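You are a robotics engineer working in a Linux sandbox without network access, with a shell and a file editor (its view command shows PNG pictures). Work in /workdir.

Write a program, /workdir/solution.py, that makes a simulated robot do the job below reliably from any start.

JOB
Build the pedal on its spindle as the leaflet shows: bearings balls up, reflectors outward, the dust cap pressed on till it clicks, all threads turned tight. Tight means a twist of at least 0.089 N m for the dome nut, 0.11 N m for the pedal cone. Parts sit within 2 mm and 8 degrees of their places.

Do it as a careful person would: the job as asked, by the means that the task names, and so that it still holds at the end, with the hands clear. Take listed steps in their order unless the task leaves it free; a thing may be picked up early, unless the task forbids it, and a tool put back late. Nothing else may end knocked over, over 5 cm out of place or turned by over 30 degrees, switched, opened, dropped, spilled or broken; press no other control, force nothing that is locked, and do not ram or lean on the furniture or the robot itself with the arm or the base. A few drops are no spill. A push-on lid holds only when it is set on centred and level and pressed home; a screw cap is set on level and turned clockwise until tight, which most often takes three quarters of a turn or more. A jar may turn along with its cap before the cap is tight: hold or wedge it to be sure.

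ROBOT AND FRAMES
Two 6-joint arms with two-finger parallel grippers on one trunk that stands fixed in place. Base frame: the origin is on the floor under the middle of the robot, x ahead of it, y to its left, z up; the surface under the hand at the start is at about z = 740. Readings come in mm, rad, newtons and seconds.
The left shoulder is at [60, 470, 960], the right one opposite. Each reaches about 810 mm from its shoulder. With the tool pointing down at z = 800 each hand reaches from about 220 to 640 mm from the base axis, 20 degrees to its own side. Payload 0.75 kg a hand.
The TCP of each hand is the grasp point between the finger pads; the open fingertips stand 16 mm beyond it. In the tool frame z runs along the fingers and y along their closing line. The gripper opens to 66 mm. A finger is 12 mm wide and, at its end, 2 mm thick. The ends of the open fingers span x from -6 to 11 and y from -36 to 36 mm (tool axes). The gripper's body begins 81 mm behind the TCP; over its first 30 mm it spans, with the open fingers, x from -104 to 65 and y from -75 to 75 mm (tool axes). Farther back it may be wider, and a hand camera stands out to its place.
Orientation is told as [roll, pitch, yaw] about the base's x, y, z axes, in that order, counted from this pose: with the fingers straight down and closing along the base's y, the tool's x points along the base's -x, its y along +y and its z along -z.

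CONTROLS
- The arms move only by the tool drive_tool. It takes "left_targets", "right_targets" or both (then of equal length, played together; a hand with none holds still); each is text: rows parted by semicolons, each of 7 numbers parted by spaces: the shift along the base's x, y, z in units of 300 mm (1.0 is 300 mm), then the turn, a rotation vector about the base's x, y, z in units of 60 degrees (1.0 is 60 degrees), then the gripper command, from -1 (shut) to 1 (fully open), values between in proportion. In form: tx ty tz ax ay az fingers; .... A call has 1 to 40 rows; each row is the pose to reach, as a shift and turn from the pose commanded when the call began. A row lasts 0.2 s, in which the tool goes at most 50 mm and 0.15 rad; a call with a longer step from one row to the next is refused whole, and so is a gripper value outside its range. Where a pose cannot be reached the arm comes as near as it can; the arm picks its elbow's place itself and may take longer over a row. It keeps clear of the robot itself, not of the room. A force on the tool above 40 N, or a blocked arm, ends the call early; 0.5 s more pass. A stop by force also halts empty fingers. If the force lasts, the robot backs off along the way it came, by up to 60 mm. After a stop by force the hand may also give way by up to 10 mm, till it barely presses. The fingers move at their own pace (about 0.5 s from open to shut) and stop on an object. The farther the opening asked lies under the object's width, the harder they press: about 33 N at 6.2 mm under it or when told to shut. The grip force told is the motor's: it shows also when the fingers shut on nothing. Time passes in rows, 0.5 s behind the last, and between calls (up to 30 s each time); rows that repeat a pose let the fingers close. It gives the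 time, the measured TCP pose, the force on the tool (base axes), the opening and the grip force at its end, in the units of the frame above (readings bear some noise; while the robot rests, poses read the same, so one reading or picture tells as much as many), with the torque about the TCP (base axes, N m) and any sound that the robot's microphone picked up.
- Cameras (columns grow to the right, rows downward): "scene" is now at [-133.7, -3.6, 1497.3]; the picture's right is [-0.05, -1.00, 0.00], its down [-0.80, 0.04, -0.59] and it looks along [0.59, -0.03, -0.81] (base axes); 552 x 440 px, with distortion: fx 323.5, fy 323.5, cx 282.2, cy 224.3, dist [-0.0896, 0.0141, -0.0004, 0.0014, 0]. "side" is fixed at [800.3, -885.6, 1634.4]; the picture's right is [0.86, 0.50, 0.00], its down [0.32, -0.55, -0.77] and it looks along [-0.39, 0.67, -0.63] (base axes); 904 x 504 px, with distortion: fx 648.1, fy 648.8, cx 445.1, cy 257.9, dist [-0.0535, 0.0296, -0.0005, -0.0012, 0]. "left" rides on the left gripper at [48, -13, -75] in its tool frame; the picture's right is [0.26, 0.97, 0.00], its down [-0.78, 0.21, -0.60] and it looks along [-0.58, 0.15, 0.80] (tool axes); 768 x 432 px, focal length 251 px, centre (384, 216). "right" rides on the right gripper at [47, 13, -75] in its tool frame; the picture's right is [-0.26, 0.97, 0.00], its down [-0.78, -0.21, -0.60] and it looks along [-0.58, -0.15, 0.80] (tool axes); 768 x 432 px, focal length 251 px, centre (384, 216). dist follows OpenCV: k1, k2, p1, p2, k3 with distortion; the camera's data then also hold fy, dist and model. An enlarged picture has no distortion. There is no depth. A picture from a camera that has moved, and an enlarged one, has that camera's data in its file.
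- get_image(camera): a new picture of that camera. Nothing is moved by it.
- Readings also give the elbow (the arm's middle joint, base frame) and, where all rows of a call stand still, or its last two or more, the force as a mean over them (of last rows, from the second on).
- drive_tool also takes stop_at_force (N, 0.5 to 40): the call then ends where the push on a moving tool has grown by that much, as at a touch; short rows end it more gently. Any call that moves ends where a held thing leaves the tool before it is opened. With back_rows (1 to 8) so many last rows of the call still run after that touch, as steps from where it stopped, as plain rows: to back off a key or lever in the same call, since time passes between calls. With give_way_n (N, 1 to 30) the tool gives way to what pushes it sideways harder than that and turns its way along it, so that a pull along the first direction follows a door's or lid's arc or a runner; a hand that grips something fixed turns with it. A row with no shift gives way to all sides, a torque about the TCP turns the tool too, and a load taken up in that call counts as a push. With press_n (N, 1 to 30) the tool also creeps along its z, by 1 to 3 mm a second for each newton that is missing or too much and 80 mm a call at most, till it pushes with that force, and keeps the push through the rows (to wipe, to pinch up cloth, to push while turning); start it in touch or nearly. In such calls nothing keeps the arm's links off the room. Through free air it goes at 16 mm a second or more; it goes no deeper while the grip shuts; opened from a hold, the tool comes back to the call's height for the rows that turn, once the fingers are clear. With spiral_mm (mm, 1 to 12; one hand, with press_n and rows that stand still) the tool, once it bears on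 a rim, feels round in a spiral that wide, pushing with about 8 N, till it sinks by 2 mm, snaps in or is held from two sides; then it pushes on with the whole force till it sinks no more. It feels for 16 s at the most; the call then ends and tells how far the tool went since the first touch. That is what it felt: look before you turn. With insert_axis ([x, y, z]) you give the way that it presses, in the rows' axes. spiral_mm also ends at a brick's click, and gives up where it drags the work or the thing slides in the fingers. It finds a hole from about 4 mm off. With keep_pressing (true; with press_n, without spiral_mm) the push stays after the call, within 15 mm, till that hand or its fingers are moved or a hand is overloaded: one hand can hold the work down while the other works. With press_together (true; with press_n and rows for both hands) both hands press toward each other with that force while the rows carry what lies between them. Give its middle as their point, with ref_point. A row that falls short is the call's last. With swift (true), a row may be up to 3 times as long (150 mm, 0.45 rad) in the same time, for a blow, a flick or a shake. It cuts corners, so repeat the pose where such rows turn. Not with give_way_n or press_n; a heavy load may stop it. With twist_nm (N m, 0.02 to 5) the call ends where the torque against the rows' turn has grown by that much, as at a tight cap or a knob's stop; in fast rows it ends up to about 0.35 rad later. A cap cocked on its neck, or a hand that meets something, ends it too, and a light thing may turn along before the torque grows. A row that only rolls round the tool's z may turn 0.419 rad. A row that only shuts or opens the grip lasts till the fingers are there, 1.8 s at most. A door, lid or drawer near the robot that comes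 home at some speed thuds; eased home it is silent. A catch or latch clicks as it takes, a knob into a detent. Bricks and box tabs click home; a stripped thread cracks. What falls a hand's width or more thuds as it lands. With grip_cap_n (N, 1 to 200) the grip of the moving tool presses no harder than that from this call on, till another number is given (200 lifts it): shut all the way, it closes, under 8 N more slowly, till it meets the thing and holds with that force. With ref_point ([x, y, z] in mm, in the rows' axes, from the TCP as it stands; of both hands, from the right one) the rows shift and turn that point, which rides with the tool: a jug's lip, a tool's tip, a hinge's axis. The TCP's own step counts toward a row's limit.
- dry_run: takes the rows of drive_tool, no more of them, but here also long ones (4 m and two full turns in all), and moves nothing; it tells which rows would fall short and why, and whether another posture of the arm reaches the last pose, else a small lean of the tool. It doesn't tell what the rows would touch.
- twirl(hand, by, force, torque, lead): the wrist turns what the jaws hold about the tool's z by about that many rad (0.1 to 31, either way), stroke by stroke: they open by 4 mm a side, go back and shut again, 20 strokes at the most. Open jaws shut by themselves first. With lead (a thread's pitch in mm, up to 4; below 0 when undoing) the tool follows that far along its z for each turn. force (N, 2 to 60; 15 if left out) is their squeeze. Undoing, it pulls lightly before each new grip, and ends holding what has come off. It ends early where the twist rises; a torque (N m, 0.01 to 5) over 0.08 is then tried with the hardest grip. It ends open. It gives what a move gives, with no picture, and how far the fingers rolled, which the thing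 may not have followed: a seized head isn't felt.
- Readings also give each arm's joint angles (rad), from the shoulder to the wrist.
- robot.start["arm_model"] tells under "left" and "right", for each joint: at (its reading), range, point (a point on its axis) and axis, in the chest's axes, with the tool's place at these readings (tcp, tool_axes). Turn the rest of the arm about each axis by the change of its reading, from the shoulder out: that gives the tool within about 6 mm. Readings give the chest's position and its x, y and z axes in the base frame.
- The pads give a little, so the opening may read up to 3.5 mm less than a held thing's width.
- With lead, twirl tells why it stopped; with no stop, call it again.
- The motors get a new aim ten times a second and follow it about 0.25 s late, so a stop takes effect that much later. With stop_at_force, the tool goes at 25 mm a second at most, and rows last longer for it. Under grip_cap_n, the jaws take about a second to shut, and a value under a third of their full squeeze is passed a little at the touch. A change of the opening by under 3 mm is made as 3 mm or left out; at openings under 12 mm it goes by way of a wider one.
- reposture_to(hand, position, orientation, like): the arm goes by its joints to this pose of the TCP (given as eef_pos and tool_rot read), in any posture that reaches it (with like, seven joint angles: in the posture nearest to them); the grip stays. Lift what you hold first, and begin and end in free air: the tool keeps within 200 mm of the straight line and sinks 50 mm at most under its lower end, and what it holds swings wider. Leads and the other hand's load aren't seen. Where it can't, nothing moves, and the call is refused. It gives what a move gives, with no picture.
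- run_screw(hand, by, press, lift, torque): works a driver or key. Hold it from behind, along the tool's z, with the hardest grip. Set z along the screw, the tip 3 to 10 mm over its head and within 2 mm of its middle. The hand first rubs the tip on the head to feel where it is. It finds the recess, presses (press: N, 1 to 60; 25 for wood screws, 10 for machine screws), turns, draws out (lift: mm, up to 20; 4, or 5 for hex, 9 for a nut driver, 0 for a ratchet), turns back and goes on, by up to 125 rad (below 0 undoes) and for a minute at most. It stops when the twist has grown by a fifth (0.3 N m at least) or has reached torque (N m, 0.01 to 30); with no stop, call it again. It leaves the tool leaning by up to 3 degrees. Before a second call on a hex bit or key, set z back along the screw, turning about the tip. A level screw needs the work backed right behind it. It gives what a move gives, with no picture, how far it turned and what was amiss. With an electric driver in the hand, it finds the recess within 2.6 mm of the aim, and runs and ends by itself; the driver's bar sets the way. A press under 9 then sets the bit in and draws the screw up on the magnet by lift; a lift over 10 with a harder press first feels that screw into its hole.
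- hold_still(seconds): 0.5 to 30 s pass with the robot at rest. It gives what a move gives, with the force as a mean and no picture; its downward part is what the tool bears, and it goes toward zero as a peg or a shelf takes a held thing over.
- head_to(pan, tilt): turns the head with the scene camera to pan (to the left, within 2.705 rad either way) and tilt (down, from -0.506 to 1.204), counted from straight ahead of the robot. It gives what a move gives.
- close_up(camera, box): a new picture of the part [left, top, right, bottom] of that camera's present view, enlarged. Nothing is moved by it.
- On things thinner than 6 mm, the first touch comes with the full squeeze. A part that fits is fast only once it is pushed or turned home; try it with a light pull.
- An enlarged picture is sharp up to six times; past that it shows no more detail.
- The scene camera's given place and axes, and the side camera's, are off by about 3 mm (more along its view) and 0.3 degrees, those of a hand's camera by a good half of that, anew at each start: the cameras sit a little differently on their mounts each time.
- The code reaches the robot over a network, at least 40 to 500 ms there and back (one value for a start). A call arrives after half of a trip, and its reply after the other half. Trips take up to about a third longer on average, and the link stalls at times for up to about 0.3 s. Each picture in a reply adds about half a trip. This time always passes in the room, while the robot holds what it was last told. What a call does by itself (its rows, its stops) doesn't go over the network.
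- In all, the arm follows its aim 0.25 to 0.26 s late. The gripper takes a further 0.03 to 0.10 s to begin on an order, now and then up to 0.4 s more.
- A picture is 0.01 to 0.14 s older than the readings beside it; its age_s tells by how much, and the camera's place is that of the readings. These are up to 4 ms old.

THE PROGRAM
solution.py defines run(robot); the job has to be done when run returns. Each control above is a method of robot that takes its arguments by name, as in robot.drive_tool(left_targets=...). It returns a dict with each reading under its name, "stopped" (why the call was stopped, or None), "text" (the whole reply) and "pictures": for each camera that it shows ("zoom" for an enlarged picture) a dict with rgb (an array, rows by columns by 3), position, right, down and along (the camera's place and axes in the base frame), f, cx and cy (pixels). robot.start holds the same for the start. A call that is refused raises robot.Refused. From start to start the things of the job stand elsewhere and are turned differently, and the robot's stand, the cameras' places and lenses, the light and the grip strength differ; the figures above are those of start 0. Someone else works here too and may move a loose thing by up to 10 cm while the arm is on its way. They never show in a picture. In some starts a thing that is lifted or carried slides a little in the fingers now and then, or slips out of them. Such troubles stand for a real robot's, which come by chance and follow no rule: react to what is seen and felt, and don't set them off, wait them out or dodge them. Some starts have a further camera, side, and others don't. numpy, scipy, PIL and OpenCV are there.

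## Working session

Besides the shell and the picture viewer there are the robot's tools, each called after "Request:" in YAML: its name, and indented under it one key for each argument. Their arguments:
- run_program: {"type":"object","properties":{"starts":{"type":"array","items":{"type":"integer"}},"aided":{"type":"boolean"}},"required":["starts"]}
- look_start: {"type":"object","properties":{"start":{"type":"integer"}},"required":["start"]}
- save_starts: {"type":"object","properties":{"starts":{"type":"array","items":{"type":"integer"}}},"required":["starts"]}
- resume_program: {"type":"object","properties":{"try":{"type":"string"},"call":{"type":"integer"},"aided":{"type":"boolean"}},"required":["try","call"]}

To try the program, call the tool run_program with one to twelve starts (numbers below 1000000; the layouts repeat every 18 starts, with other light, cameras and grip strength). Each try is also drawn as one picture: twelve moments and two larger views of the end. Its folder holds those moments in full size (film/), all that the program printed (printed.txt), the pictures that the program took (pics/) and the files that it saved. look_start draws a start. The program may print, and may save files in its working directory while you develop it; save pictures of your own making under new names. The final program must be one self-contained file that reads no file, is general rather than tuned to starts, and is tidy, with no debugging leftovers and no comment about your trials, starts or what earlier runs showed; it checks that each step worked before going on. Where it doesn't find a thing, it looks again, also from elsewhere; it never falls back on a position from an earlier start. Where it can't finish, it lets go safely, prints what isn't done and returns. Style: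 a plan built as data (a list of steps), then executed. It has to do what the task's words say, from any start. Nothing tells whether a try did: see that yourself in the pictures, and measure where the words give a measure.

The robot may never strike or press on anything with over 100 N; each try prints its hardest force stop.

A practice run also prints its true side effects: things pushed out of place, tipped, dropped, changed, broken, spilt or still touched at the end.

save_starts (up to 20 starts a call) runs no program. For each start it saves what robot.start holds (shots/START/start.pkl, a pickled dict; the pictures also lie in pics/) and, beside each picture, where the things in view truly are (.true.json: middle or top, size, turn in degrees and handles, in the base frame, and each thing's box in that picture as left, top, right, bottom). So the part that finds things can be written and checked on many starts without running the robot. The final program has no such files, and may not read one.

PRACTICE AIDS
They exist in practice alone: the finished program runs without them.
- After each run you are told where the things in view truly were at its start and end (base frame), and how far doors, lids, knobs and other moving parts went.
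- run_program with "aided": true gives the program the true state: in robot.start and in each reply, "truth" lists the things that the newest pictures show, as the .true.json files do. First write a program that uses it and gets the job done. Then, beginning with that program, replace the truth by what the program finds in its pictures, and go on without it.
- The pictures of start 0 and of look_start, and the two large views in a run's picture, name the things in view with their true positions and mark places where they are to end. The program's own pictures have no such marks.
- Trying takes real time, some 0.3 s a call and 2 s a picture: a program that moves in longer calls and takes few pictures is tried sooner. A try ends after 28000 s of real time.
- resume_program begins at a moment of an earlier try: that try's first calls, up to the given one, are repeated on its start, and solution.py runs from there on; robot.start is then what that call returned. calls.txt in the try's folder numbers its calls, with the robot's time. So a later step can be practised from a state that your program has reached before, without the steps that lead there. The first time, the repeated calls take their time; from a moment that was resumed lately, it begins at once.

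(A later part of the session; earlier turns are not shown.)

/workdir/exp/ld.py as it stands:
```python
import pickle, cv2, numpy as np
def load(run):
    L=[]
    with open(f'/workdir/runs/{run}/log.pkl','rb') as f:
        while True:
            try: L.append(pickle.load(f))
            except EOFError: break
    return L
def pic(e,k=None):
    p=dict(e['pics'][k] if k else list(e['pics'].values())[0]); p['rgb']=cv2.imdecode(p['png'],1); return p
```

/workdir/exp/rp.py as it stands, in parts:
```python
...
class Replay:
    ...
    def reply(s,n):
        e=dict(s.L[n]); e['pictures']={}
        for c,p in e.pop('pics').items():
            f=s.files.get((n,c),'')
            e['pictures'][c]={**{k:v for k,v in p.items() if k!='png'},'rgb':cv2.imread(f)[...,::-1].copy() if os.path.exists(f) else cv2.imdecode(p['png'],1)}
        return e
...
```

```bash
cd /workdir; cat src/50_bench.py src/80_plan.py
```

```text
# ---------------------------------------------------------------- what is on the table

WORK_AREA = np.vstack([(470, 0, TABLE) + box(500, 1000, 0), (850, 0, TABLE + 270)])
FOUND = 0.42


class Bench:
    """What is known of the things on the table, and the looking that keeps it true."""

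    def __init__(self, robot):
        self.robot = robot
        self.arms = [Arm(robot, name) for name in ("left", "right")]
        self.lens = Picture(robot.start["pictures"]["scene"])
        self.ground, self.furniture, self.parts = Ground(), [Body(platform_shape(), pose())], []
        self.head = self.jig = self.foreign = None

    @property
    def fitted(self):
        return [part for part in self.parts if part.seat is not None]

    @property
    def landmarks(self):
        return [self.jig, *self.ground.mats]

    def bodies(self, *without):
        """Everything that stands on the table."""
        left_out = [*without, *(arm.part for arm in self.arms), *(part for part in self.parts if not part.found)]
        return [body for body in (*self.landmarks, *self.furniture, *self.parts) if body and body not in left_out]

    def glance(self, points):
        """The head camera's enlarged view of these points."""
        return Sight([enlarged(self.robot, "scene", self.lens, carry(inverse(self.head), points))], self.head)

    def survey(self):
        self.furniture, self.parts = self.furniture[:1], []
        for arm in self.arms:
            arm.go_home()
        for pan, tilt in ((0.0, 0.92), (0.2, 0.82), (-0.2, 1.0)):
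            self.robot.head_to(pan=pan, tilt=tilt)
            self.head = Picture(self.robot.get_image(camera="scene")["pictures"]["scene"]).told
            if self.find_landmarks():
                break
        else:
            raise Trouble("the jig and the two mats were not all found")
        for mat in self.ground.mats:
            sight = self.glance(carry(mat.pose, box(MAT[0] + 150, MAT[1] + 200, 90)))
            for kind, posts in dict(KIT)[mat.shape]:
                perches = [mat.pose @ pose(post) for post in posts]
                part = Part(kind.shape, mat.pose, name=kind.name, kind=kind, perches=perches)
                self.seek(part, sight)
                self.parts.append(part)
        self.foreign = KDTree(Finder(self.glance(WORK_AREA), self.ground, self.bodies(*self.furniture)).foreign())

    def find_landmarks(self):
        """Finds the jig, the mats and the leaflet, and by them corrects the head camera's pose."""
        whole, found, plain_mat = self.glance(WORK_AREA), [], mat_shape([], [])
        for shape, period in ((JIG.shape, HALF), (plain_mat, HALF), (plain_mat, HALF), (leaflet_shape(), WHOLE)):
            found.append(Finder(whole, Ground(), self.furniture + found).find(shape, period))
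        if min(body.support for body in found) < 0.15:
            return False
        for k, shapes in enumerate(([JIG.shape], dict(KIT), dict(KIT))):
            finder = Finder(self.glance(found[k].surroundings(25)), Ground(), self.furniture)
            ways_round = [found[k].pose @ upright(0, 0, 0, yaw) for yaw in (0, HALF)]
            options = [finder.refine(shape, frame, 3) for shape in shapes for frame in ways_round]
            found[k] = max(options, key=lambda body: body.support)
            whole.pictures.append(finder.picture)
        level = [upright(*body.place[:2], TABLE - body.shape.corners[:, 2].min(), yaw_of(body.pose)) for body in found]
        found = [body.moved(frame, doubt(5, 0, 0, 2)) for body, frame in zip(found, level)]
        whole.spread = doubt(3, 4, 0.3, 0.3)
        fit([whole], found, self.furniture, (6, 4, 3, 3))
        jig, *mats, leaflet = (body.moved() for body in found)
        if min(body.support for body in (jig, *mats)) < 0.5 or mats[0].shape is mats[1].shape:
            return False
        self.head, self.ground, self.jig = whole.pose, Ground(mats), Part(jig.shape, jig.pose, name=JIG.name, kind=JIG)
        self.furniture.append(leaflet)
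        return True

    def match(self, part, sight):
        """The best match for the part in a picture."""
        def find(ground, fallen, sides, perches=()):
            finder = Finder(sight, ground, self.bodies(part), fallen, part.phantoms)
            return finder.find(part.shape, part.kind.period, sides, perches)

        best = find(self.ground, False, (), part.perches)
        if best.support < 0.55 and (part.kind.sides or part.handled):
            best = find(self.ground, part.handled, part.kind.sides)
        if best.support < 0.55 and part.handled:
            other = find(Ledges([self.jig, *self.fitted]), True, part.kind.sides)
            best = max(best, replace(other, support=0.9 * other.support), key=lambda body: body.support)
        return best

    def seek(self, part, sight):
        """Tells whether the head camera finds the part: in this picture, else anywhere on the table."""
        areas = itertools.product((310, 560), (-400, -135, 135, 400), (TABLE,))
        areas, best = sorted(areas, key=lambda middle: norm(middle - part.place)), None
        for view in itertools.chain([sight], (self.glance(middle + box(330, 350, 40)) for middle in areas)):
            body = self.match(part, view)
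            if 0.25 < body.support < 0.55:
                body = self.match(part, self.glance(body.surroundings(20)))
            best = body if best is None or body.support > best.support else best
            if best.support > FOUND:
                break
        if best.support > 0.33:
            part.adopt(best)
        part.found = best.support > 0.33
        return part.found

    def landmark_at(self, frame, landmark, riders):
        """The landmark as the head camera finds it near this pose, partly hidden by what it carries."""
        screens = self.furniture + [part.moved(frame @ inverse(landmark.pose) @ part.pose) for part in riders]
        sight = self.glance(landmark.moved(frame).surroundings(25))
        return Finder(sight, Ground(), screens).refine(landmark.shape, frame, 3)

    def track_landmarks(self):
        """Finds the jig and the mats anew with the head camera; what they carry goes with them."""
        parts = self.bodies(*self.landmarks, *self.furniture)
        for landmark in self.landmarks:
            near = [part for part in parts if landmark.gap(part.place[None])[0] < 12]
            riders = self.fitted if landmark is self.jig else near
            best = self.landmark_at(landmark.pose, landmark, riders)
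            if best.support < 0.5:
                wide = self.glance(landmark.surroundings(130))
                rough = Finder(wide, Ground(), self.furniture).find(landmark.shape, HALF)
                least = HALF * round((yaw_of(landmark.pose) - yaw_of(rough.pose)) / HALF)
                for yaw, lead in ((least, 0), (least + HALF, 0.06)):
                    other = self.landmark_at(rough.pose @ upright(0, 0, 0, yaw), landmark, riders)
                    best = other if other.support > best.support + lead else best
            if best.support < 0.25:
                raise Trouble("the jig or a mat was not found")
            change = upright(*best.place[:2], landmark.place[2], yaw_of(best.pose)) @ inverse(landmark.pose)
            if norm(carry(change, landmark.corners) - landmark.corners, axis=1).max() > 2.5:
                for body in (landmark, *riders):
                    body.pose = change @ body.pose
                for part in riders:
                    part.perches = [change @ perch for perch in part.perches]

    def guide(self, step):
        """What the step's part goes on."""
        guides = [part for part in self.fitted if part.kind is step.guide]
        return min(guides, key=lambda part: abs(part.seat[0, 3] - step.x), default=self.jig)

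    def landmark_near(self, point):
        return min(self.landmarks, key=lambda body: body.gap(point[None])[0])

    def look(self, arm, anchor, close=None, needed=0.3):
        """Takes a picture and a close one of these points, and finds by the anchor where the hand is."""
        if arm.mount is arm.told_mount and not arm.load:
            arm.align_camera()
        sight, bodies = arm.sight([arm.picture()]), self.bodies()
        expected = sight.pose
        sight.spread = 2 * sight.spread
        if settle_on(sight, [anchor], sight, bodies) < 0.45:
            sight.pose = expected
        if close is not None:
            sight.pictures.append(arm.picture(carry(expected @ inverse(sight.pose), close)))
        aids = [body.moved(spread=doubt(1.5, 0.2, 0, 0.4)) for body in self.landmarks if body is not anchor]
        aids += [part.moved(spread=doubt(0.3, 0.15, 0.2, 1)) for part in self.fitted if anchor is self.jig]
        covariance = fit([sight], [anchor, *aids], bodies, (6, 3, 3), {sight: expected})[sight]
        if anchor.support < needed:
            raise Trouble(f"the {anchor.name or 'mat'} is not where it was")
        if anchor.support > 0.45:
            hand = sight.pose @ inverse(arm.mount)
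            arm.linkage.learn(arm.told, hand, doubt_at(covariance, hand[:3, 3] - sight.pose[:3, 3]))
        sight.pose, sight.spread = arm.hand @ arm.mount, None
        return sight

    def refit(self, sight, part, spread, turns=1):
        """The part as it best fits the close picture; several turns of it may be tried."""
        sight, middle = replace(sight, pictures=sight.pictures[-1:]), pose(part.shape.bounds[0])
        if not part.kind.period:
            unturned = np.eye(6) - 0.99 * block_diag(np.zeros((3, 3)), np.outer(part.pose[:3, 2], part.pose[:3, 2]))
            turns, spread = 1, unturned @ spread @ unturned
        yaws = [k * part.kind.period / turns for k in range(turns)]
        starts = [part.moved(part.pose @ middle @ upright(0, 0, 0, yaw) @ inverse(middle), spread) for yaw in yaws]
        best = max(starts, key=lambda body: settle_on(sight, [body], body, self.bodies(part)))
        best.spread = fit([sight], [best], self.bodies(part), (3,), {best: part.pose} if turns == 1 else None)[best]
        return best

    def study(self, arm, part, afresh):
        """Looks at a part on the table from the hand, and corrects its pose."""
        if part is self.jig:
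            self.look(arm, part)
            return
        sight = self.look(arm, self.landmark_near(part.place), part.surroundings(14 if afresh else 7), 0)
        turns = 4 if afresh and part.kind.radius < 30 else 1
        best = self.refit(sight, part, part.spread + doubt(2.5, 0.7, 0.4, 3), turns)
        if best.support < 0.55 and afresh:
            other = self.match(part, sight)
            best = max(best, other, key=lambda body: body.support * (norm(body.place - part.place) < 120))
        if best.support < FOUND:
            part.phantoms.append(part.middle)
            raise Trouble(f"the {part.name} is not where it was")
        part.adopt(best)
        if afresh and part.kind.mouth:
            self.tell_ends(sight, part)

    def tell_ends(self, sight, part):
        """If the end that counts as the part's top faces the camera, sees by its opening whether it is the top."""
        if unit(carry(inverse(part.pose), sight.pose[:3, 3]) - part.kind.mouth[0][0])[2] > 0.5:
            inside, beside = (sight.brightness(carry(part.pose, points), self.bodies()) for points in part.kind.mouth)
            if min(len(inside), len(beside)) > 5:
                part.note_ends(np.mean(abs(inside - np.median(beside))) < 0.12)


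# ---------------------------------------------------------------- the plan

@dataclass
class Gate:
    """An edge that a part must pass on its way down."""
    z: float                # above the table
    aim: float              # how near the part must be aimed there


@dataclass
class Step:
    title: str
    worker: type
    kind: Kind = None       # the part that is fitted
    x: float = 0.0          # its seat on the jig: along it,
    z: float = 0.0          # and above the table
    gates: tuple = ()
    guide: Kind = JIG       # what it goes on
    turns: float = 0.0      # of its thread
    twist: float = 0.0      # N m at the wrist, which include the wrist's friction and that of the hand's side load

    @property
    def depth(self):
        return self.gates[0].z - self.z

    @property
    def seat(self):
        return upright(self.x, 0, self.z, HALF * (self.x < 0))


SPINDLE, SHOULDER, LIPS = Gate(129.0, 0.6), Gate(114.0, 0.3), Gate(46.7, 0.5)
STUD, SLOT, CUP = Gate(122.6, 0.4), Gate(110.3, 0.3), Gate(119.0, 0.3)
PLAN = [
    Step("find the parts", Surveyor),
    Step("bring the jig within reach", Hauler),
    Step("fit the seal", Fitter, SEAL, 0, 34.3, (SPINDLE, SHOULDER)),
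    Step("fit the inner bearing", Fitter, BEARING, 0, 36.9, (SPINDLE, SHOULDER)),
    Step("fit the studded plate", Fitter, STUDDED_PLATE, 0, 42.0, (SPINDLE, SHOULDER, LIPS)),
    Step("fit the barrel", Fitter, BARREL, 0, 45.0, (SPINDLE, SHOULDER)),
    Step("fit the first tread block", Fitter, BLOCK, 32.0, 45.0, (STUD,), STUDDED_PLATE),
    Step("fit the second tread block", Fitter, BLOCK, -32.0, 45.0, (STUD,), STUDDED_PLATE),
    Step("fit the first reflector", Fitter, REFLECTOR, 41.3, 51.0, (SLOT,), BLOCK),
    Step("fit the second reflector", Fitter, REFLECTOR, -41.3, 51.0, (SLOT,), BLOCK),
    Step("fit the outer plate", Fitter, OUTER_PLATE, 0, 111.0, (SPINDLE, STUD), STUDDED_PLATE),
    Step("fit the first washer", Fitter, WASHER, 32.0, 114.0, (STUD,), OUTER_PLATE),
    Step("fit the second washer", Fitter, WASHER, -32.0, 114.0, (STUD,), OUTER_PLATE),
    Step("screw on the first dome nut", Screwer, NUT, 32.0, 115.6, (STUD,), OUTER_PLATE, 6.5, 0.28),
    Step("screw on the second dome nut", Screwer, NUT, -32.0, 115.6, (STUD,), OUTER_PLATE, 6.5, 0.28),
    Step("fit the outer bearing", Fitter, BEARING, 0, 114.9, (SPINDLE, CUP)),
    Step("screw on the cone", Screwer, CONE, 0, 120.1, (SPINDLE,), JIG, 4.2, 0.28),
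    Step("press on the dust cap", Snapper, CAP, 0, 114.8, (SPINDLE,)),
]


def run(robot):
    bench = Bench(robot)
    for count, step in enumerate(PLAN):
        if not step.worker(bench, step).carry_out():
            print("Not done: " + "; ".join(left.title for left in PLAN[count:]))
            return
    print("The pedal is built.")
```

```bash
cd /workdir; sed -n 318,345p src/70_skills.py; sed -n 215,320p src/25_models.py; cat exp/e14.py
```

```text
    def unload(self):
        if not self.carrying:
            return self.release()
        as_held = replace(self.move, hold=inverse(self.arm.load.pose))
        self.delivery, self.move = None, Planner(self.bench, self.part).putting_away(as_held)
        self.put_down()

    def recover(self, attempt):
        """Gets the hand clear, with the part if that may do, and finds out where things are."""
        bench, part = self.bench, self.part
        part.snags.append(self.arm.hand)
        if not (self.carrying and self.move.final and attempt % 2):
            self.unload()
        self.park()
        was_on, self.height = self.height is not None, None
        bench.track_landmarks()
        if self.arm.load or part.seat is not None:
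            return
        if self.delivery and norm((part.place - bench.jig.place)[:2]) < 110 and self.seen_on():
            height = max(0, part.corners[:, 2].max() - carry(self.seat, part.shape.corners)[:, 2].max())
            if not was_on or height < 1.5 or part.kind.threaded or part.kind.tight:
                self.height = height
            return
        self.park()
        if not bench.seek(part, bench.glance(around(part.place, 130))) or attempt % 3 == 0:
            self.scout(part)

    def seen_on(self):
    name: str
    shape: Shape
    grips: list
    period: float = 0.0         # the turn after which it looks the same; 0 if it is round
    sides: tuple = ()           # how it can lie other than upright
    tip: float = 40 * DEG       # from this tilt it falls upright
    reversible: bool = False    # whether both ends look alike
    threaded: bool = False
    tight: bool = False         # whether it must be pressed home
    tries: int = 0              # after so many at the spindle's shoulder it is let go to find its own way
    squeeze: float = 9.0        # how far under its width the fingers are told to shut
    drop: float = 8.0           # how far above its seat it may be let go
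    mouth: tuple = ()           # points in an opening that only its top has, and points beside it
    top: tuple = None           # the height at which the fingertips press it home, and their opening

    @property
    def radius(self):
        return norm(self.shape.corners[:, :2], axis=1).max()

    def settled(self, axes):
        """How it comes to rest when it is let go turned so."""
        ups = [rz(yaw) @ rest[2] for rest in (np.eye(3), *self.sides) for yaw in all_round(self.period or DEG)]
        return swing(axes @ max(ups, key=lambda up: up @ axes[2]), UP) @ axes

    def fall(self, axes):
        """How far its middle goes if it is too thin to stay on its rim, and is let go leaning over so."""
        topples = axes[2, 2] < 0 and not self.sides
        return topples * self.radius * (1 + axes[2, 2]) * unit(axes[:, 2] * (1, 1, 0))


JIG = Kind("jig", jig_shape(), [Grip((0, 0, 28.5), 21.2, 3.0)], HALF)
SEAL = Kind("seal", seal_shape(), [Grip((0, 0, 1.5), 24.0, 0.5)], reversible=True, tries=2, top=(3.0, 13.5))
BEARING = Kind("bearing", bearing_shape(), [Grip((0, 0, 2.0), 20.9)], tight=True, tries=1, top=(5.2, 13.0))
STUDDED_PLATE = Kind(
    "studded plate", studded_plate_shape(),
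    [Grip((0, 0, 1.5), 31.4, 0.5, HALF, cost=3.0)]
    + [Grip((x, 0, 62.0), 5.9, period=HALF, phase=QUARTER) for x in (-STUD_OFFSET, STUD_OFFSET)],
    HALF, sides=(rx(99 * DEG),), tip=28 * DEG, top=(3.0, 16.0))
BARREL = Kind(
    "barrel", barrel_shape(), [Grip((0, 0, 55.0), 17.9), Grip((0, 0, 33.0), 17.9, fits=False)],
    sides=(rx(QUARTER),), tip=0, reversible=True, tries=5, squeeze=3.5, top=(66.0, 13.0))
BLOCK = Kind(
    "tread block", block_shape(),
    [Grip((0, 0, 55.0), 24.0, period=HALF), Grip((0, 0, 33.0), 24.0, period=HALF, fits=False)]
    + [Grip((1.45, 0, z), 24.9, period=HALF, phase=QUARTER, cost=1.0, fits=False) for z in (55.0, 33.0)],
    WHOLE, sides=tuple(rx(QUARTER) @ rz(k * QUARTER) for k in range(4)), tip=0, squeeze=3.5, top=(66.0, 14.0),
    mouth=tuple(list(itertools.product((8, 9.5, 11), across, (66,)))
                for across in ((-6, -3, 0, 3, 6), (-10.5, -8.5, 8.5, 10.5))))
REFLECTOR = Kind(
    "reflector", reflector_shape(),
    [Grip((0, 0, 53.0), 12.7, period=HALF), Grip((0, 0, 53.0), 3.85, period=HALF, phase=QUARTER, cost=2.0),
     Grip((0, 0, 30.0), 12.7, period=HALF, fits=False)],
    HALF, sides=(ry(QUARTER),), tip=0, reversible=True, squeeze=3.5, drop=17, top=(60.0, 3.0))
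OUTER_PLATE = Kind(
    "outer plate", outer_plate_shape(),
    [Grip((0, 0, 1.5), 31.4, 0.5, HALF, cost=abs(side), cant=side * 7 * DEG) for side in (0, -1, 1)],
    HALF, top=(8.0, 22.0))
WASHER = Kind("washer", washer_shape(), [Grip((0, 0, 1.6), 15.9)], reversible=True, top=(1.6, 9.5))
NUT = Kind(
    "dome nut", nut_shape(),
    [Grip((0, 0, 6.4), 13.1, 2.5, SIXTH, QUARTER), Grip((0, 0, 4.5), 15.1, 2.5, SIXTH, cost=3.0, fits=False)],
    SIXTH, sides=(ry(QUARTER),), tip=25 * DEG, threaded=True)
CONE = Kind("cone", cone_shape(), [Grip((0, 0, 6.0), 21.4, 2.0)], sides=(rx(QUARTER),), reversible=True, threaded=True)
CAP = Kind("dust cap", cap_shape(), [Grip((0, 0, 9.0), 29.5)], sides=(rx(QUARTER),), squeeze=4.5, top=(19.0, 12.5))

# What each mat holds, the most striking first, with the places of the posts that some parts are kept on.
KIT = [
    (large_mat_shape(), [(BLOCK, []), (BLOCK, []), (OUTER_PLATE, [(-66, -45, 10)]), (STUDDED_PLATE, []), (BARREL, [])]),
    (small_mat_shape(), [(REFLECTOR, [(45, 55, 0)]), (REFLECTOR, [(93, 55, 0)]), (SEAL, [(-92, -62, 8.3)]),
                         (BEARING, [(-35, -62, 8.3)]), (BEARING, [(20, -3, 8.3)]), (WASHER, [(25, -62, 8.8)]),
                         (WASHER, [(80, -62, 8.8)]), (CAP, []), (NUT, []), (NUT, []), (CONE, [])])]


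@dataclass(eq=False)
class Part(Body):
    kind: Kind = None
    perches: list = field(default_factory=list)
    snags: list = field(default_factory=list)       # the hand's poses at the mishaps with it
    phantoms: list = field(default_factory=list)    # where a close look did not show it
    found: bool = False
    handled: bool = False       # whether it may have fallen anywhere
    seat: np.ndarray = None     # its pose on the jig, once it is fitted
    inverted: bool = False      # whether the end that counts as its top has proved to be its bottom

    @property
    def lying(self):
        return self.pose[2, 2] < 0.5

    def swap_ends(self):
        middle = pose(self.shape.bounds[0])
        self.pose = self.pose @ middle @ pose(axes=rx(HALF)) @ inverse(middle)

    def note_ends(self, inverted):
        """Notes what is known of its ends. If it lies on its side, the other end can count as its top at once."""
        self.inverted = inverted and not self.lying
        if inverted and self.lying:
            self.swap_ends()

    def adopt(self, body):
        """Takes over a fitted body's pose. Of two like ends the upper one counts as the top, else the one that did."""
        top = UP if abs(body.pose[2, 2]) > 0.3 else self.pose[:3, 2]
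        self.pose, self.spread, self.support, self.found = body.pose, body.spread, body.support, True
        if self.kind.reversible and body.pose[:3, 2] @ top < 0:
            self.swap_ends()


# flip test
class _Done(Exception): pass
class _Flip(Fitter):
    def work(s):
        try: s.fetch()
        except _Done: pass
    def pick(s,part,lift):
        if s.move.final: say('NOTE STATE',part.name,_tr(part,part.pose)); raise _Done
        return super().pick(part,lift)
def run(robot):
    robot=Rec(robot); b=Bench(robot)
    try:
        Surveyor(b,PLAN[0]).carry_out()
        for i in (10,3,17):
            for k in range(FLIPS):
                w=_Flip(b,PLAN[i]); w.part.inverted=True; say('NOTE RESULT',i,k,w.carry_out())
    except Exception: say(_tb.format_exc())
FLIPS=2
```

```bash
cd /workdir; for r in runs/049_*; do echo == $r; grep -E "PLAN|PUT|NOTE|not |could" $r/say.txt | cut -c1-190 | head -60; done
```

```text
== runs/049_start142
[15] PLAN outer plate: left w31.4 pitch-5 pick lean-5 az-95 put lean-5 az-90 at [500 350 743] final=False cost 13.1 cpu 6.4
[45]   PUT [498 353 740] tilt 0 TRUE [112 412 3] tilt 0 yaw 53
[45] PLAN outer plate: left w31.4 pitch50 pick lean50 az-90 put lean-50 az90 at [498 312 787] final=False cost 11.0 cpu 0.2
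[75]   PUT [472 366 744] tilt 0 TRUE [88 426 3] tilt 180 yaw 16
[75] PLAN outer plate: left w8.0 pitch0 pick lean-0 az0 put lean-0 az0 at [496 408 744] final=False cost -54.6 cpu 0.1
[86] PLAN outer plate: left w8.0 pitch0 pick lean-0 az-0 put lean-0 az-0 at [517 395 743] final=False cost -54.7 cpu 0.1
[96] PLAN outer plate: left w8.0 pitch0 pick lean0 az0 put lean0 az0 at [522 397 745] final=False cost -54.7 cpu 0.1
[106] TROUBLE the outer plate is not where it was
[106] PRINT fit the outer plate: the outer plate is not where it was
[114] PLAN outer plate: left w8.0 pitch0 pick lean0 az-30 put lean0 az-30 at [519 337 740] final=False cost -54.6 cpu 0.2
[118] PLAN outer plate: left w8.0 pitch0 pick lean0 az-30 put lean0 az-30 at [532 354 744] final=False cost -54.6 cpu 0.2
[127] PLAN outer plate: left w8.0 pitch0 pick lean0 az-30 put lean0 az-30 at [532 327 744] final=False cost -54.6 cpu 0.1
[137] PLAN outer plate: left w8.0 pitch0 pick lean0 az-30 put lean0 az-30 at [512 323 744] final=False cost -54.7 cpu 0.2
[147] PLAN outer plate: left w8.0 pitch0 pick lean0 az-30 put lean0 az-30 at [510 320 744] final=False cost -54.7 cpu 0.2
[157] PLAN outer plate: left w8.0 pitch0 pick lean0 az-30 put lean0 az-30 at [521 314 744] final=False cost -54.7 cpu 0.2
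[167] PLAN outer plate: left w8.0 pitch0 pick lean0 az-30 put lean0 az-30 at [521 314 744] final=False cost -54.7 cpu 0.2
[177] TROUBLE the outer plate could not be taken as it must go on
[177] PRINT fit the outer plate: the outer plate could not be taken as it must go on
[188] PLAN outer plate: left w8.0 pitch0 pick lean0 az-0 put lean0 az-0 at [545 349 740] final=False cost -54.6 cpu 0.2
[192] PLAN outer plate: left w8.0 pitch0 pick lean0 az30 put lean0 az30 at [521 312 744] final=False cost -54.6 cpu 0.2
[201] PLAN outer plate: left w8.0 pitch0 pick lean0 az30 put lean0 az30 at [510 314 744] final=False cost -54.6 cpu 0.2
[211] PLAN outer plate: left w8.0 pitch0 pick lean0 az30 put lean0 az30 at [521 309 744] final=False cost -54.6 cpu 0.2
[220] PLAN outer plate: left w8.0 pitch0 pick lean0 az30 put lean0 az30 at [521 306 744] final=False cost -54.6 cpu 0.2
[229] PLAN outer plate: left w8.0 pitch0 pick lean0 az30 put lean0 az30 at [534 347 744] final=False cost -54.6 cpu 0.2
[238] PLAN outer plate: left w8.0 pitch0 pick lean-0 az30 put lean-0 az30 at [533 348 744] final=False cost -54.6 cpu 0.2
[248] TROUBLE the outer plate could not be taken as it must go on
[248] PRINT fit the outer plate: the outer plate could not be taken as it must go on
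[260] PLAN outer plate: left w8.0 pitch0 pick lean0 az-60 put lean0 az-60 at [503 376 740] final=False cost -54.5 cpu 0.2
[263] PLAN outer plate: left w8.0 pitch0 pick lean-0 az-60 put lean-0 az-60 at [504 377 746] final=False cost -54.5 cpu 0.2
[273] TROUBLE the outer plate is not where it was
[273] PRINT fit the outer plate: the outer plate is not where it was
[284] PLAN outer plate: left w8.0 pitch0 pick lean-0 az-30 put lean-0 az-30 at [542 359 740] final=False cost -54.5 cpu 0.2
[288] PLAN outer plate: left w8.0 pitch0 pick lean-0 az-60 put lean-0 az-60 at [526 290 745] final=False cost -54.5 cpu 0.2
[297] PLAN outer plate: left w8.0 pitch0 pick lean-0 az-60 put lean-0 az-60 at [517 300 746] final=False cost -54.5 cpu 0.2
[307] PLAN outer plate: left w8.0 pitch0 pick lean-0 az-60 put lean-0 az-60 at [515 298 746] final=False cost -54.5 cpu 0.2
[316] PLAN outer plate: left w8.0 pitch0 pick lean-0 az0 put lean-0 az0 at [521 281 746] final=False cost -54.5 cpu 0.2
[325] PLAN outer plate: left w8.0 pitch0 pick lean0 az0 put lean0 az0 at [511 271 745] final=False cost -54.6 cpu 0.2
[335] PLAN outer plate: left w8.0 pitch0 pick lean0 az0 put lean0 az0 at [510 269 745] final=False cost -54.5 cpu 0.2
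[344] TROUBLE the outer plate could not be taken as it must go on
[344] PRINT fit the outer plate: the outer plate could not be taken as it must go on
[355] PLAN outer plate: left w8.0 pitch0 pick lean-0 az-60 put lean-0 az-60 at [513 268 740] final=False cost -54.5 cpu 0.2
[359] PLAN outer plate: left w8.0 pitch0 pick lean-0 az-60 put lean-0 az-60 at [510 267 746] final=False cost -54.5 cpu 0.2
[368] PLAN outer plate: left w8.0 pitch0 pick lean0 az-60 put lean0 az-60 at [509 266 746] final=False cost -54.5 cpu 0.2
[378] PLAN outer plate: left w8.0 pitch0 pick lean-0 az-60 put lean-0 az-60 at [508 264 746] final=False cost -54.5 cpu 0.2
[388] PLAN outer plate: left w8.0 pitch0 pick lean0 az-60 put lean0 az-60 at [508 264 746] final=False cost -54.5 cpu 0.2
[397] PLAN outer plate: left w8.0 pitch0 pick lean-0 az-60 put lean-0 az-60 at [515 294 746] final=False cost -54.5 cpu 0.2
[406] PLAN outer plate: left w8.0 pitch0 pick lean-0 az-60 put lean-0 az-60 at [515 296 746] final=False cost -54.5 cpu 0.2
[416] TROUBLE the outer plate could not be taken as it must go on
[416] PRINT fit the outer plate: the outer plate could not be taken as it must go on
[431] PLAN outer plate: left w8.0 pitch0 pick lean-0 az30 put lean-0 az30 at [514 298 741] final=False cost -54.5 cpu 0.2
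[434] PLAN outer plate: left w8.0 pitch0 pick lean-0 az30 put lean-0 az30 at [515 298 746] final=False cost -54.4 cpu 0.2
[444] PLAN outer plate: left w8.0 pitch0 pick lean-0 az30 put lean-0 az30 at [515 303 746] final=False cost -54.4 cpu 0.2
[454] PLAN outer plate: left w8.0 pitch0 pick lean-0 az30 put lean-0 az30 at [515 305 745] final=False cost -54.4 cpu 0.2
[464] PLAN outer plate: left w8.0 pitch0 pick lean0 az30 put lean0 az30 at [516 309 746] final=False cost -54.4 cpu 0.2
[473] PLAN outer plate: left w8.0 pitch0 pick lean0 az30 put lean0 az30 at [516 309 745] final=False cost -54.4 cpu 0.2
[483] PLAN outer plate: left w8.0 pitch0 pick lean0 az30 put lean0 az30 at [516 308 745] final=False cost -54.4 cpu 0.2
[492] TROUBLE the outer plate could not be taken as it must go on
[492] PRINT fit the outer plate: the outer plate could not be taken as it must go on
[495] NOTE RESULT 10 0 False
[495] PLAN outer plate: left w31.4 pitch45 pick lean46 az-134 put lean-55 az90 at [516 246 787] final=False cost 10.4 cpu 0.5
== runs/049_start146
[15] PLAN outer plate: left w31.4 pitch-5 pick lean-5 az-106 put lean-5 az-90 at [490 420 743] final=False cost 13.1 cpu 7.3
[40]   PUT [488 420 741] tilt 0 TRUE [-39 458 3] tilt 0 yaw -159
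[40] PLAN outer plate: left w31.4 pitch50 pick lean50 az-90 put lean-50 az90 at [488 380 787] final=False cost 9.2 cpu 0.3
[71]   PUT [480 430 744] tilt 0 TRUE [-47 469 3] tilt 180 yaw 179
[71] PLAN outer plate: left w31.4 pitch-10 pick lean-10 az68 put lean4 az-60 at [340 -10 752] final=False cost 7.3 cpu 3.5
[98]   PUT [342 -8 744] tilt 0 TRUE [-187 30 3] tilt 180 yaw 52
[98] PLAN outer plate: right w31.4 pitch25 pick lean25 az121 put lean25 az69 at [528 -39 851] final=True cost 3.1 cpu 0.1
[105] PLAN outer plate: right w31.4 pitch25 pick lean25 az120 put lean25 az69 at [528 -39 851] final=True cost 3.1 cpu 0.1
[108] NOTE STATE outer plate TRUE [-187 30 3] tilt 180 yaw 52
[110] NOTE RESULT 10 0 True
[110] PLAN outer plate: right w31.4 pitch50 pick lean50 az120 put lean-50 az-30 at [302 7 787] final=False cost 11.0 cpu 0.5
[114] PLAN outer plate: right w31.4 pitch50 pick lean51 az121 put lean-50 az-30 at [302 11 787] final=False cost 10.2 cpu 0.5
[141]   PUT [332 -21 742] tilt 0 TRUE [-191 22 3] tilt 0 yaw 74
[141] PLAN outer plate: right w31.4 pitch25 pick lean25 az143 put lean25 az69 at [528 -39 851] final=True cost 3.2 cpu 0.1
[144] NOTE STATE outer plate TRUE [-191 22 3] tilt 0 yaw 74
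[146] NOTE RESULT 10 1 True
[146] PLAN bearing: right w20.9 pitch-10 pick lean-10 az34 put lean-10 az-75 at [310 50 743] final=False cost 29.3 cpu 3.7
[171]   PUT [314 48 739] tilt 0 TRUE [-214 87 3] tilt 0 yaw 80
[171] PLAN bearing: left w8.0 pitch0 pick lean-0 az-60 put lean-0 az-60 at [338 90 739] final=False cost -54.6 cpu 0.1
[177] PLAN bearing: left w20.9 pitch-40 pick lean-40 az75 put lean70 az-135 at [308 41 786] final=False cost 26.4 cpu 4.2
[177] PLAN bearing: left w20.9 pitch-40 pick lean-40 az75 put lean70 az-135 at [308 41 786] final=False cost 26.4 cpu 4.6
[200]   PUT [315 51 742] tilt 0 
[200] PLAN bearing: right w20.9 pitch20 pick lean20 az60 put lean20 az39 at [528 -39 777] final=True cost 3.3 cpu 0.2
[206] PLAN bearing: right w20.9 pitch20 pick lean20 az90 put lean20 az39 at [528 -39 777] final=True cost 3.1 cpu 0.2
[209] NOTE STATE bearing 
[211] NOTE RESULT 3 0 True
[211] PLAN bearing: left w20.9 pitch-40 pick lean-40 az75 put lean70 az-135 at [309 48 786] final=False cost 26.2 cpu 4.2
[240] TROUBLE the bearing is not where it was
[240] PRINT fit the inner bearing: the bearing is not where it was
[248] PLAN bearing: right w20.9 pitch20 pick lean20 az90 put lean20 az39 at [528 -39 777] final=True cost 8.7 cpu 2.7
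[252] NOTE STATE bearing TRUE [-211 101 3] tilt 0 yaw 83
[254] NOTE RESULT 3 1 True
[254] PLAN dust cap: right w29.5 pitch-40 pick lean-40 az135 put lean50 az-45 at [488 -191 763] final=False cost 6.6 cpu 0.3
[279]   PUT [475 -182 764] tilt 90 
[279] PLAN dust cap: right w29.5 pitch-60 pick lean30 az135 put lean-60 az174 at [528 -39 855] final=True cost 6.5 cpu 0.1
[283] NOTE STATE dust cap 
[285] NOTE RESULT 17 0 True
[285] PLAN dust cap: right w29.5 pitch90 pick lean-0 az-44 put lean0 az45 at [469 -188 763] final=False cost 0.3 cpu 0.1
[313]   PUT [482 -178 764] tilt 90 
[313] PLAN dust cap: right w29.5 pitch-70 pick lean25 az45 put lean-70 az-81 at [528 -39 855] final=True cost 7.7 cpu 1.4
[316] NOTE STATE dust cap 
[318] NOTE RESULT 17 1 True
== runs/049_start149
[14] PLAN outer plate: left w31.4 pitch-5 pick lean-5 az-81 put lean9 az-0 at [390 20 752] final=False cost 14.3 cpu 4.4
[39]   PUT [390 24 742] tilt 0 TRUE [-85 -100 3] tilt 0 yaw 22
[39] PLAN outer plate: left w31.4 pitch50 pick lean50 az-0 put lean-50 az-150 at [425 44 787] final=False cost 9.9 cpu 0.4
[72] TROUBLE the outer plate is not where it was
[72] PRINT fit the outer plate: the outer plate is not where it was
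[80] PLAN outer plate: left w31.4 pitch10 pick lean10 az-131 put lean10 az-22 at [477 123 851] final=True cost 2.0 cpu 0.1
[84] PLAN outer plate: left w31.4 pitch10 pick lean10 az-131 put lean10 az-22 at [477 123 851] final=True cost 1.1 cpu 0.1
[87] NOTE STATE outer plate TRUE [-117 -86 3] tilt 180 yaw 71
[89] NOTE RESULT 10 0 True
[89] PLAN outer plate: right w31.4 pitch-35 pick lean-35 az-131 put lean65 az120 at [339 72 787] final=False cost 12.6 cpu 0.5
[95] PLAN outer plate: right w31.4 pitch-35 pick lean-36 az-132 put lean65 az116 at [350 73 787] final=False cost 13.1 cpu 5.1
[125] TROUBLE the outer plate is not where it was
[125] PRINT fit the outer plate: the outer plate is not where it was
[133] PLAN outer plate: left w31.4 pitch10 pick lean10 az-51 put lean10 az-22 at [477 123 851] final=True cost 1.9 cpu 0.0
[137] NOTE STATE outer plate TRUE [-106 -87 3] tilt 0 yaw 151
[139] NOTE RESULT 10 1 True
[139] PLAN bearing: right w20.9 pitch0 pick lean0 az28 put lean0 az45 at [400 -100 742] final=False cost 32.7 cpu 3.5
[164]   PUT [399 -101 740] tilt 0 TRUE [-76 -223 3] tilt 0 yaw -39
[164] PLAN bearing: right w20.9 pitch50 pick lean50 az-15 put lean-50 az135 at [407 -109 786] final=False cost 29.3 cpu 4.0
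[173] TROUBLE the bearing is not where it was
[173] PRINT fit the inner bearing: the bearing is not where it was
[185] PLAN bearing: right w20.9 pitch-60 pick lean-6 az-168 put lean50 az-75 at [352 -319 751] final=False cost 12.8 cpu 0.2
[190] TROUBLE the bearing is not where it was
[190] PRINT fit the inner bearing: the bearing is not where it was
[200] PLAN bearing: right w20.9 pitch80 pick lean25 az3 put lean-40 az-60 at [326 -138 751] final=False cost 7.6 cpu 0.3
[204] TROUBLE the bearing is not where it was
[204] PRINT fit the inner bearing: the bearing is not where it was
[221] PLAN bearing: right w20.9 pitch50 pick lean50 az105 put lean-50 az135 at [407 -108 786] final=False cost 29.9 cpu 4.1
[247] TROUBLE the bearing is not where it was
[247] PRINT fit the inner bearing: the bearing is not where it was
[256] PLAN bearing: right w20.9 pitch0 pick lean0 az15 put lean0 az45 at [360 -30 740] final=False cost 6.6 cpu 3.3
[282]   PUT [359 -32 740] tilt 0 TRUE [-117 -154 3] tilt 0 yaw 156
[282] PLAN bearing: left w20.9 pitch0 pick lean-0 az-165 put lean-0 az-37 at [477 123 777] final=True cost 2.9 cpu 1.0
[288] NOTE STATE bearing TRUE [-117 -154 3] tilt 0 yaw 156
[290] NOTE RESULT 3 0 True
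[290] PLAN bearing: right w20.9 pitch50 pick lean50 az105 put lean-50 az-75 at [356 -21 786] final=False cost 29.8 cpu 4.7
[301] TROUBLE the bearing is not where it was
[301] PRINT fit the inner bearing: the bearing is not where it was
[311] PLAN bearing: right w20.9 pitch-40 pick lean-40 az-75 put lean60 az135 at [352 -24 786] final=False cost 31.3 cpu 4.8
[336] TROUBLE the bearing is not where it was
[336] PRINT fit the inner bearing: the bearing is not where it was
[345] PLAN bearing: left w20.9 pitch0 pick lean0 az-60 put lean-0 az-52 at [477 123 777] final=True cost 2.2 cpu 0.6
[349] NOTE STATE bearing TRUE [-132 -135 3] tilt 0 yaw -12
[351] NOTE RESULT 3 1 True
[351] PLAN dust cap: right w29.5 pitch40 pick lean40 az0 put lean-42 az180 at [599 -70 764] final=False cost 8.7 cpu 0.2
[377]   PUT [587 -67 765] tilt 90 
[377] PLAN dust cap: right w8.0 pitch34 pick lean34 az60 put lean34 az60 at [546 -91 765] final=False cost -35.9 cpu 0.1
[387] PLAN dust cap: right w29.5 pitch-100 pick lean-18 az-114 put lean-18 az-24 at [388 -83 755] final=False cost 2.6 cpu 3.6
[390] PLAN dust cap: right w29.5 pitch-30 pick lean-21 az-104 put lean-30 az-75 at [340 110 740] final=False cost 5.0 cpu 1.5
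[427]   PUT [339 114 745] tilt 16 
[427] PLAN dust cap: left w29.5 pitch0 pick lean16 az-91 put lean-0 az-52 at [477 123 855] final=True cost 0.6 cpu 0.1
[433] NOTE STATE dust cap 
[435] NOTE RESULT 17 0 True
[435] PLAN dust cap: left w29.5 pitch40 pick lean28 az-152 put lean-42 az-120 at [344 122 755] final=False cost 5.4 cpu 0.2
[462]   PUT [328 101 755] tilt 90 
[462] PLAN dust cap: left w29.5 pitch-50 pick lean40 az-109 put lean-50 az-172 at [477 123 855] final=True cost 5.8 cpu 0.1
[465] NOTE STATE dust cap 
[467] NOTE RESULT 17 1 True
== runs/049_start155
[13] PLAN outer plate: left w31.4 pitch-25 pick lean-25 az88 put lean-20 az120 at [630 430 744] final=False cost 14.0 cpu 5.1
[40]   PUT [625 430 739] tilt 0 TRUE [204 353 3] tilt 0 yaw 151
[40] PLAN outer plate: left w8.0 pitch0 pick lean-0 az0 put lean-0 az0 at [584 454 739] final=False cost -51.6 cpu 0.1
[50] PLAN outer plate: left w8.0 pitch0 pick lean-0 az-0 put lean-0 az-0 at [559 495 739] final=False cost -54.6 cpu 0.1
[60] PLAN outer plate: left w8.0 pitch0 pick lean0 az-0 put lean0 az-0 at [535 504 739] final=False cost -54.6 cpu 0.1
[70] PLAN outer plate: left w8.0 pitch0 pick lean0 az-0 put lean0 az-0 at [532 526 738] final=False cost -54.7 cpu 0.2
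[80] PLAN outer plate: left w8.0 pitch0 pick lean0 az-0 put lean0 az-0 at [530 497 738] final=False cost -54.7 cpu 0.1
[90] TROUBLE the outer plate could not be taken as it must go on
[90] PRINT fit the outer plate: the outer plate could not be taken as it must go on
[98] PLAN outer plate: left w31.4 pitch50 pick lean50 az-66 put lean-50 az90 at [527 457 787] final=False cost 10.1 cpu 0.2
[125]   PUT [520 513 740] tilt 0 TRUE [100 436 3] tilt 0 yaw 82
[125] PLAN outer plate: left w31.4 pitch10 pick lean10 az51 put lean10 az-31 at [420 76 851] final=True cost 1.5 cpu 0.0
[128] NOTE STATE outer plate TRUE [100 436 3] tilt 0 yaw 82
[130] NOTE RESULT 10 0 True
[130] PLAN outer plate: left w8.0 pitch0 pick lean0 az30 put lean0 az30 at [519 561 739] final=False cost -54.6 cpu 0.2
[134] PLAN outer plate: left w31.4 pitch-35 pick lean-36 az52 put lean65 az-90 at [519 472 787] final=False cost 12.6 cpu 0.1
[134] PLAN outer plate: left w31.4 pitch-35 pick lean-36 az52 put lean65 az-90 at [519 472 787] final=False cost 12.6 cpu 0.1
[156] TROUBLE the outer plate is not where it was
[156] PRINT fit the outer plate: the outer plate is not where it was
[164] PLAN outer plate: left w31.4 pitch-5 pick lean-5 az43 put lean-5 az-31 at [420 76 851] final=True cost 1.9 cpu 0.0
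[168] PLAN outer plate: left w31.4 pitch-5 pick lean-5 az43 put lean-5 az-31 at [420 76 851] final=True cost 1.1 cpu 0.1
[171] NOTE STATE outer plate TRUE [78 451 3] tilt 180 yaw 74
[173] NOTE RESULT 10 1 True
[173] PLAN bearing: right w20.9 pitch-10 pick lean-10 az58 put lean-10 az30 at [270 -80 743] final=False cost 33.0 cpu 5.7
[198]   PUT [269 -83 740] tilt 0 TRUE [-151 -160 3] tilt 0 yaw 91
[198] PLAN bearing: left w20.9 pitch50 pick lean50 az-120 put lean-50 az60 at [264 -92 786] final=False cost 30.0 cpu 5.8
[228] TROUBLE the bearing is not where it was
[228] PRINT fit the inner bearing: the bearing is not where it was
[237] PLAN bearing: right w20.9 pitch30 pick lean-22 az-6 put lean30 az59 at [420 76 777] final=True cost 3.0 cpu 0.1
[241] TROUBLE the bearing is not where it was
[241] PRINT fit the inner bearing: the bearing is not where it was
[260] PLAN bearing: left w20.9 pitch-50 pick lean11 az-177 put lean-50 az179 at [420 76 777] final=True cost 4.8 cpu 0.2
[265] TROUBLE the bearing is not where it was
[265] PRINT fit the inner bearing: the bearing is not where it was
[325] PLAN bearing: right w20.9 pitch-30 pick lean-22 az-31 put lean-30 az-151 at [420 76 777] final=True cost 3.3 cpu 0.2
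[328] PLAN bearing: right w20.9 pitch-30 pick lean-32 az149 put lean-30 az-151 at [420 76 777] final=True cost 3.6 cpu 0.2
[331] NOTE STATE bearing TRUE [-30 -256 20] tilt 0 yaw 119
[333] NOTE RESULT 3 0 True
[333] PLAN bearing: right w20.9 pitch-10 pick lean-11 az29 put lean-10 az30 at [270 -80 743] final=False cost 33.2 cpu 5.9
[359]   PUT [269 -83 740] tilt 0 TRUE [-151 -160 3] tilt 0 yaw 120
[359] PLAN bearing: left w20.9 pitch50 pick lean50 az-120 put lean-50 az60 at [264 -92 786] final=False cost 30.1 cpu 6.5
[387]   PUT [259 -103 740] tilt 0 TRUE [-161 -180 3] tilt 0 yaw -73
[387] PLAN bearing: left w20.9 pitch-10 pick lean-10 az60 put lean-10 az29 at [420 76 777] final=True cost 5.6 cpu 0.3
[390] NOTE STATE bearing TRUE [-161 -180 3] tilt 0 yaw -73
[392] NOTE RESULT 3 1 True
[392] PLAN dust cap: right w29.5 pitch-40 pick lean-40 az150 put lean50 az-30 at [449 -69 764] final=False cost 6.9 cpu 0.3
[418]   PUT [433 -64 764] tilt 90 
[418] PLAN dust cap: right w29.5 pitch-50 pick lean42 az150 put lean-50 az-166 at [420 76 855] final=True cost 6.6 cpu 0.0
[422] NOTE STATE dust cap 
[424] NOTE RESULT 17 0 True
[424] PLAN dust cap: right w29.5 pitch90 pick lean0 az-30 put lean0 az60 at [429 -72 764] final=False cost 0.6 cpu 0.1
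[451]   PUT [437 -58 765] tilt 90 
[451] PLAN dust cap: right w29.5 pitch-60 pick lean33 az60 put lean-60 az-76 at [420 76 855] final=True cost 6.7 cpu 0.0
[454] NOTE STATE dust cap 
[456] NOTE RESULT 17 1 True
```

```bash
cd /workdir; cat exp/pv.py; grep -n "_tr" -A8 exp/trace.py | head -40; ls runs/049_start155 | head -20; ls runs/049_start155/pics | head -5; sed -n 385,392p runs/049_start155/calls.txt | cut -c1-150
```

```text
"pv.py RUN n1 n2 ... : montage of the logged pictures"
from rp import *
import numpy as np
R=Replay(sys.argv[1]); ims=[]
for n in map(int,sys.argv[2:]):
    for c,p in R.reply(n)['pictures'].items():
        im=cv2.resize(p['rgb'][...,::-1].copy(),(640,360),interpolation=cv2.INTER_AREA); cv2.putText(im,f'{n} {c}',(5,20),0,0.6,(0,255,0),1); ims.append(im)
ims+=[0*ims[0]]*(len(ims)%2)
cv2.imwrite('/workdir/v/m.png',np.vstack([np.hstack(ims[k:k+2]) for k in range(0,len(ims),2)]))
8:def _tr(part,frame):
9-    c=[t for t in Rec.truth if part.name.split()[-1] in t['name']]
10-    if not c: return ''
11-    t=min(c,key=lambda t:norm(t['centre']-carry(frame,part.shape.bounds[0]))); j=[u for u in Rec.truth if 'spindle' in u['name']]
12-    return 'TRUE '+_f(np.array(t['centre'])-([*j[0]['centre'][:2],740] if j else 0),0)+f" tilt {t['tilt']} yaw {wrap(t['yaw']-(j[0]['yaw'] if j else 0),360):.0f}"
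13-def _wrap(cls,name,before=None,after=None):
14-    fn=getattr(cls,name)
15-    def w(self,*a,**k):
16-        st=before(self,*a,**k) if before else None
--
47:_wrap(Fitter,'inspect',None,lambda w,seat,st,*a,**k:say('  >> off seat',_f(difference(w.arm.hand@w.arm.load.pose,w.seat)*K6),'gates',[round(g.z-w.step.z,1) for g in w.step.gates],_tr(w.arm.part,w.arm.hand@w.arm.load.pose)))
48-_wrap(Worker,'travel',lambda *a:_time.process_time(),lambda w,r,t,goal:say('  travel',_f(goal[:3,3],0),'miss',_f(w.arm.miss(goal,(0,0,0))*K6,0),f'cpu {_time.process_time()-t:.1f}'))
49-_wrap(Arm,'go_home',None,lambda arm,r,st:say('  bands',_f(arm.bands.errors*1e3)))
50:_wrap(Fitter,'unseated',None,lambda w,r,st,h:say(f'  SEATED {r:.1f} from {h:.0f}',w.part.name,f'{w.part.support:.2f}',_f(difference(w.part.pose,w.seat)*K6),_tr(w.part,w.part.pose)))
51-_wrap(Fitter,'push_down',None,lambda w,r,st,goal,*a:say('  NOTE pushed',_f(w.arm.miss(goal,(0,0,16))*K6),_f(w.arm.read('wrist_force'),0)))
52-_wrap(Arm,'roll',None,lambda arm,r,st,angle,*a,**k:say(f'  roll {angle:.2f} q6 {arm.q[5]:.3f} tw {arm.twist:.2f}',arm.gap,r or ''))
53:def _trouble(self,msg): Exception.__init__(self,msg); say('TROUBLE',msg)
54:Trouble.__init__=_trouble
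55-class _P(_pickle.Pickler):
56-    def persistent_id(s,o):
57-        if isinstance(o,Rec): return 'robot'
58-        if isinstance(o,type) and globals().get(o.__name__) is o and o.__module__==Body.__module__: return o.__name__
59-        return _IDS.get(id(o))
60-_OBJ={n:v for n,v in list(globals().items()) if isinstance(v,Kind)}; _OBJ.update({n+'.s':v.shape for n,v in list(_OBJ.items())}); _OBJ.update({f'mat{i}':k[0] for i,k in enumerate(KIT)}); _IDS={id(v):n for n,v in _OBJ.items()}
61-def snapshot(bench,tag):
62-    Rec.since=Rec.n
--
72:_wrap(Fitter,'recover',lambda w,a:say('RECOVER',a,_tr(w.part,w.part.pose)))
73:_wrap(Worker,'put_down',lambda w:w.arm.part,lambda w,r,part:say('  PUT',_f(part.place,0),f'tilt {tilt_of(part.pose)/DEG:.0f}',_tr(part,part.pose)))
74:def _track(b,r,st): say('TRACK',*[_f(difference(l.pose,p)[[0,1,5]]*[1,1,57.3],0) for l,p in zip([b.jig,*b.ground.mats],st)],'jig at',_f(b.jig.place[:2],0),f'{yaw_of(b.jig.pose)/DEG:.0f}',[(t['centre'][:2],t['yaw']) for t in Rec.truth if 'spindle' in t['name']],_SUP[-6:])
75-_SUP=[]
76-_wrap(Finder,'refine',None,lambda f,r,st,*a,**k:_SUP.append(round(float(r.support),2)))
77:_wrap(Bench,'track_landmarks',lambda b:[_SUP.clear()]and[l.pose for l in [b.jig,*b.ground.mats]],_track)
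78-_print=print
79-def print(*a,**k):
80-    if 'file' not in k:
81-        say('PRINT',*a)
82-        if _sys.exc_info()[0] not in (None,Trouble): say(_tb.format_exc())
83-    _print(*a,**k)
84:_wrap(Screwer,'turn_home',None,lambda w,r,st:say('  NOTE turn_home',r,f'turns {w.turns:.2f}',_tr(w.part,w.part.pose)))
calls.txt
film
film.png
log.pkl
ov
pics
printed.txt
say.txt
snap_0.pkl
snap_13.pkl
snap_130.pkl
snap_173.pkl
snap_333.pkl
snap_392.pkl
snap_424.pkl
solution.py
000_left.json
000_left.png
000_right.json
000_right.png
000_scene.json
385 690.0 s drive_tool
386 690.2 s get_image
387 690.6 s close_up
388 697.4 s drive_tool
389 697.6 s get_image
390 698.0 s close_up
391 703.6 s drive_tool
392 704.5 s reposture_to
```

```bash
cd /workdir/exp; cat > pv2.py <<'E'
"pv2.py RUN:n ... : montage of logged pictures from several runs"
from rp import *
import numpy as np
ims=[]; Rs={}
for a in sys.argv[1:]:
    r,n=a.split(':'); R=Rs.get(r) or Rs.setdefault(r,Replay(r))
    for c,p in R.reply(int(n))['pictures'].items():
        im=cv2.resize(p['rgb'][...,::-1].copy(),(480,300),interpolation=cv2.INTER_AREA); cv2.putText(im,f'{r[-3:]} {n} {c}',(5,20),0,0.6,(0,255,0),1); ims.append(im)
ims+=[0*ims[0]]*(-len(ims)%3)
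cv2.imwrite('/workdir/v/m.png',np.vstack([np.hstack(ims[k:k+3]) for k in range(0,len(ims),3)]))
E
python3 pv2.py 049_start155:198 049_start155:387 049_start155:390 049_start146:171 049_start146:200 049_start146:209 049_start146:252 049_start149:288 049_start149:349 049_start146:40 049_start146:71 049_start146:108
```

```text
(no output)
```

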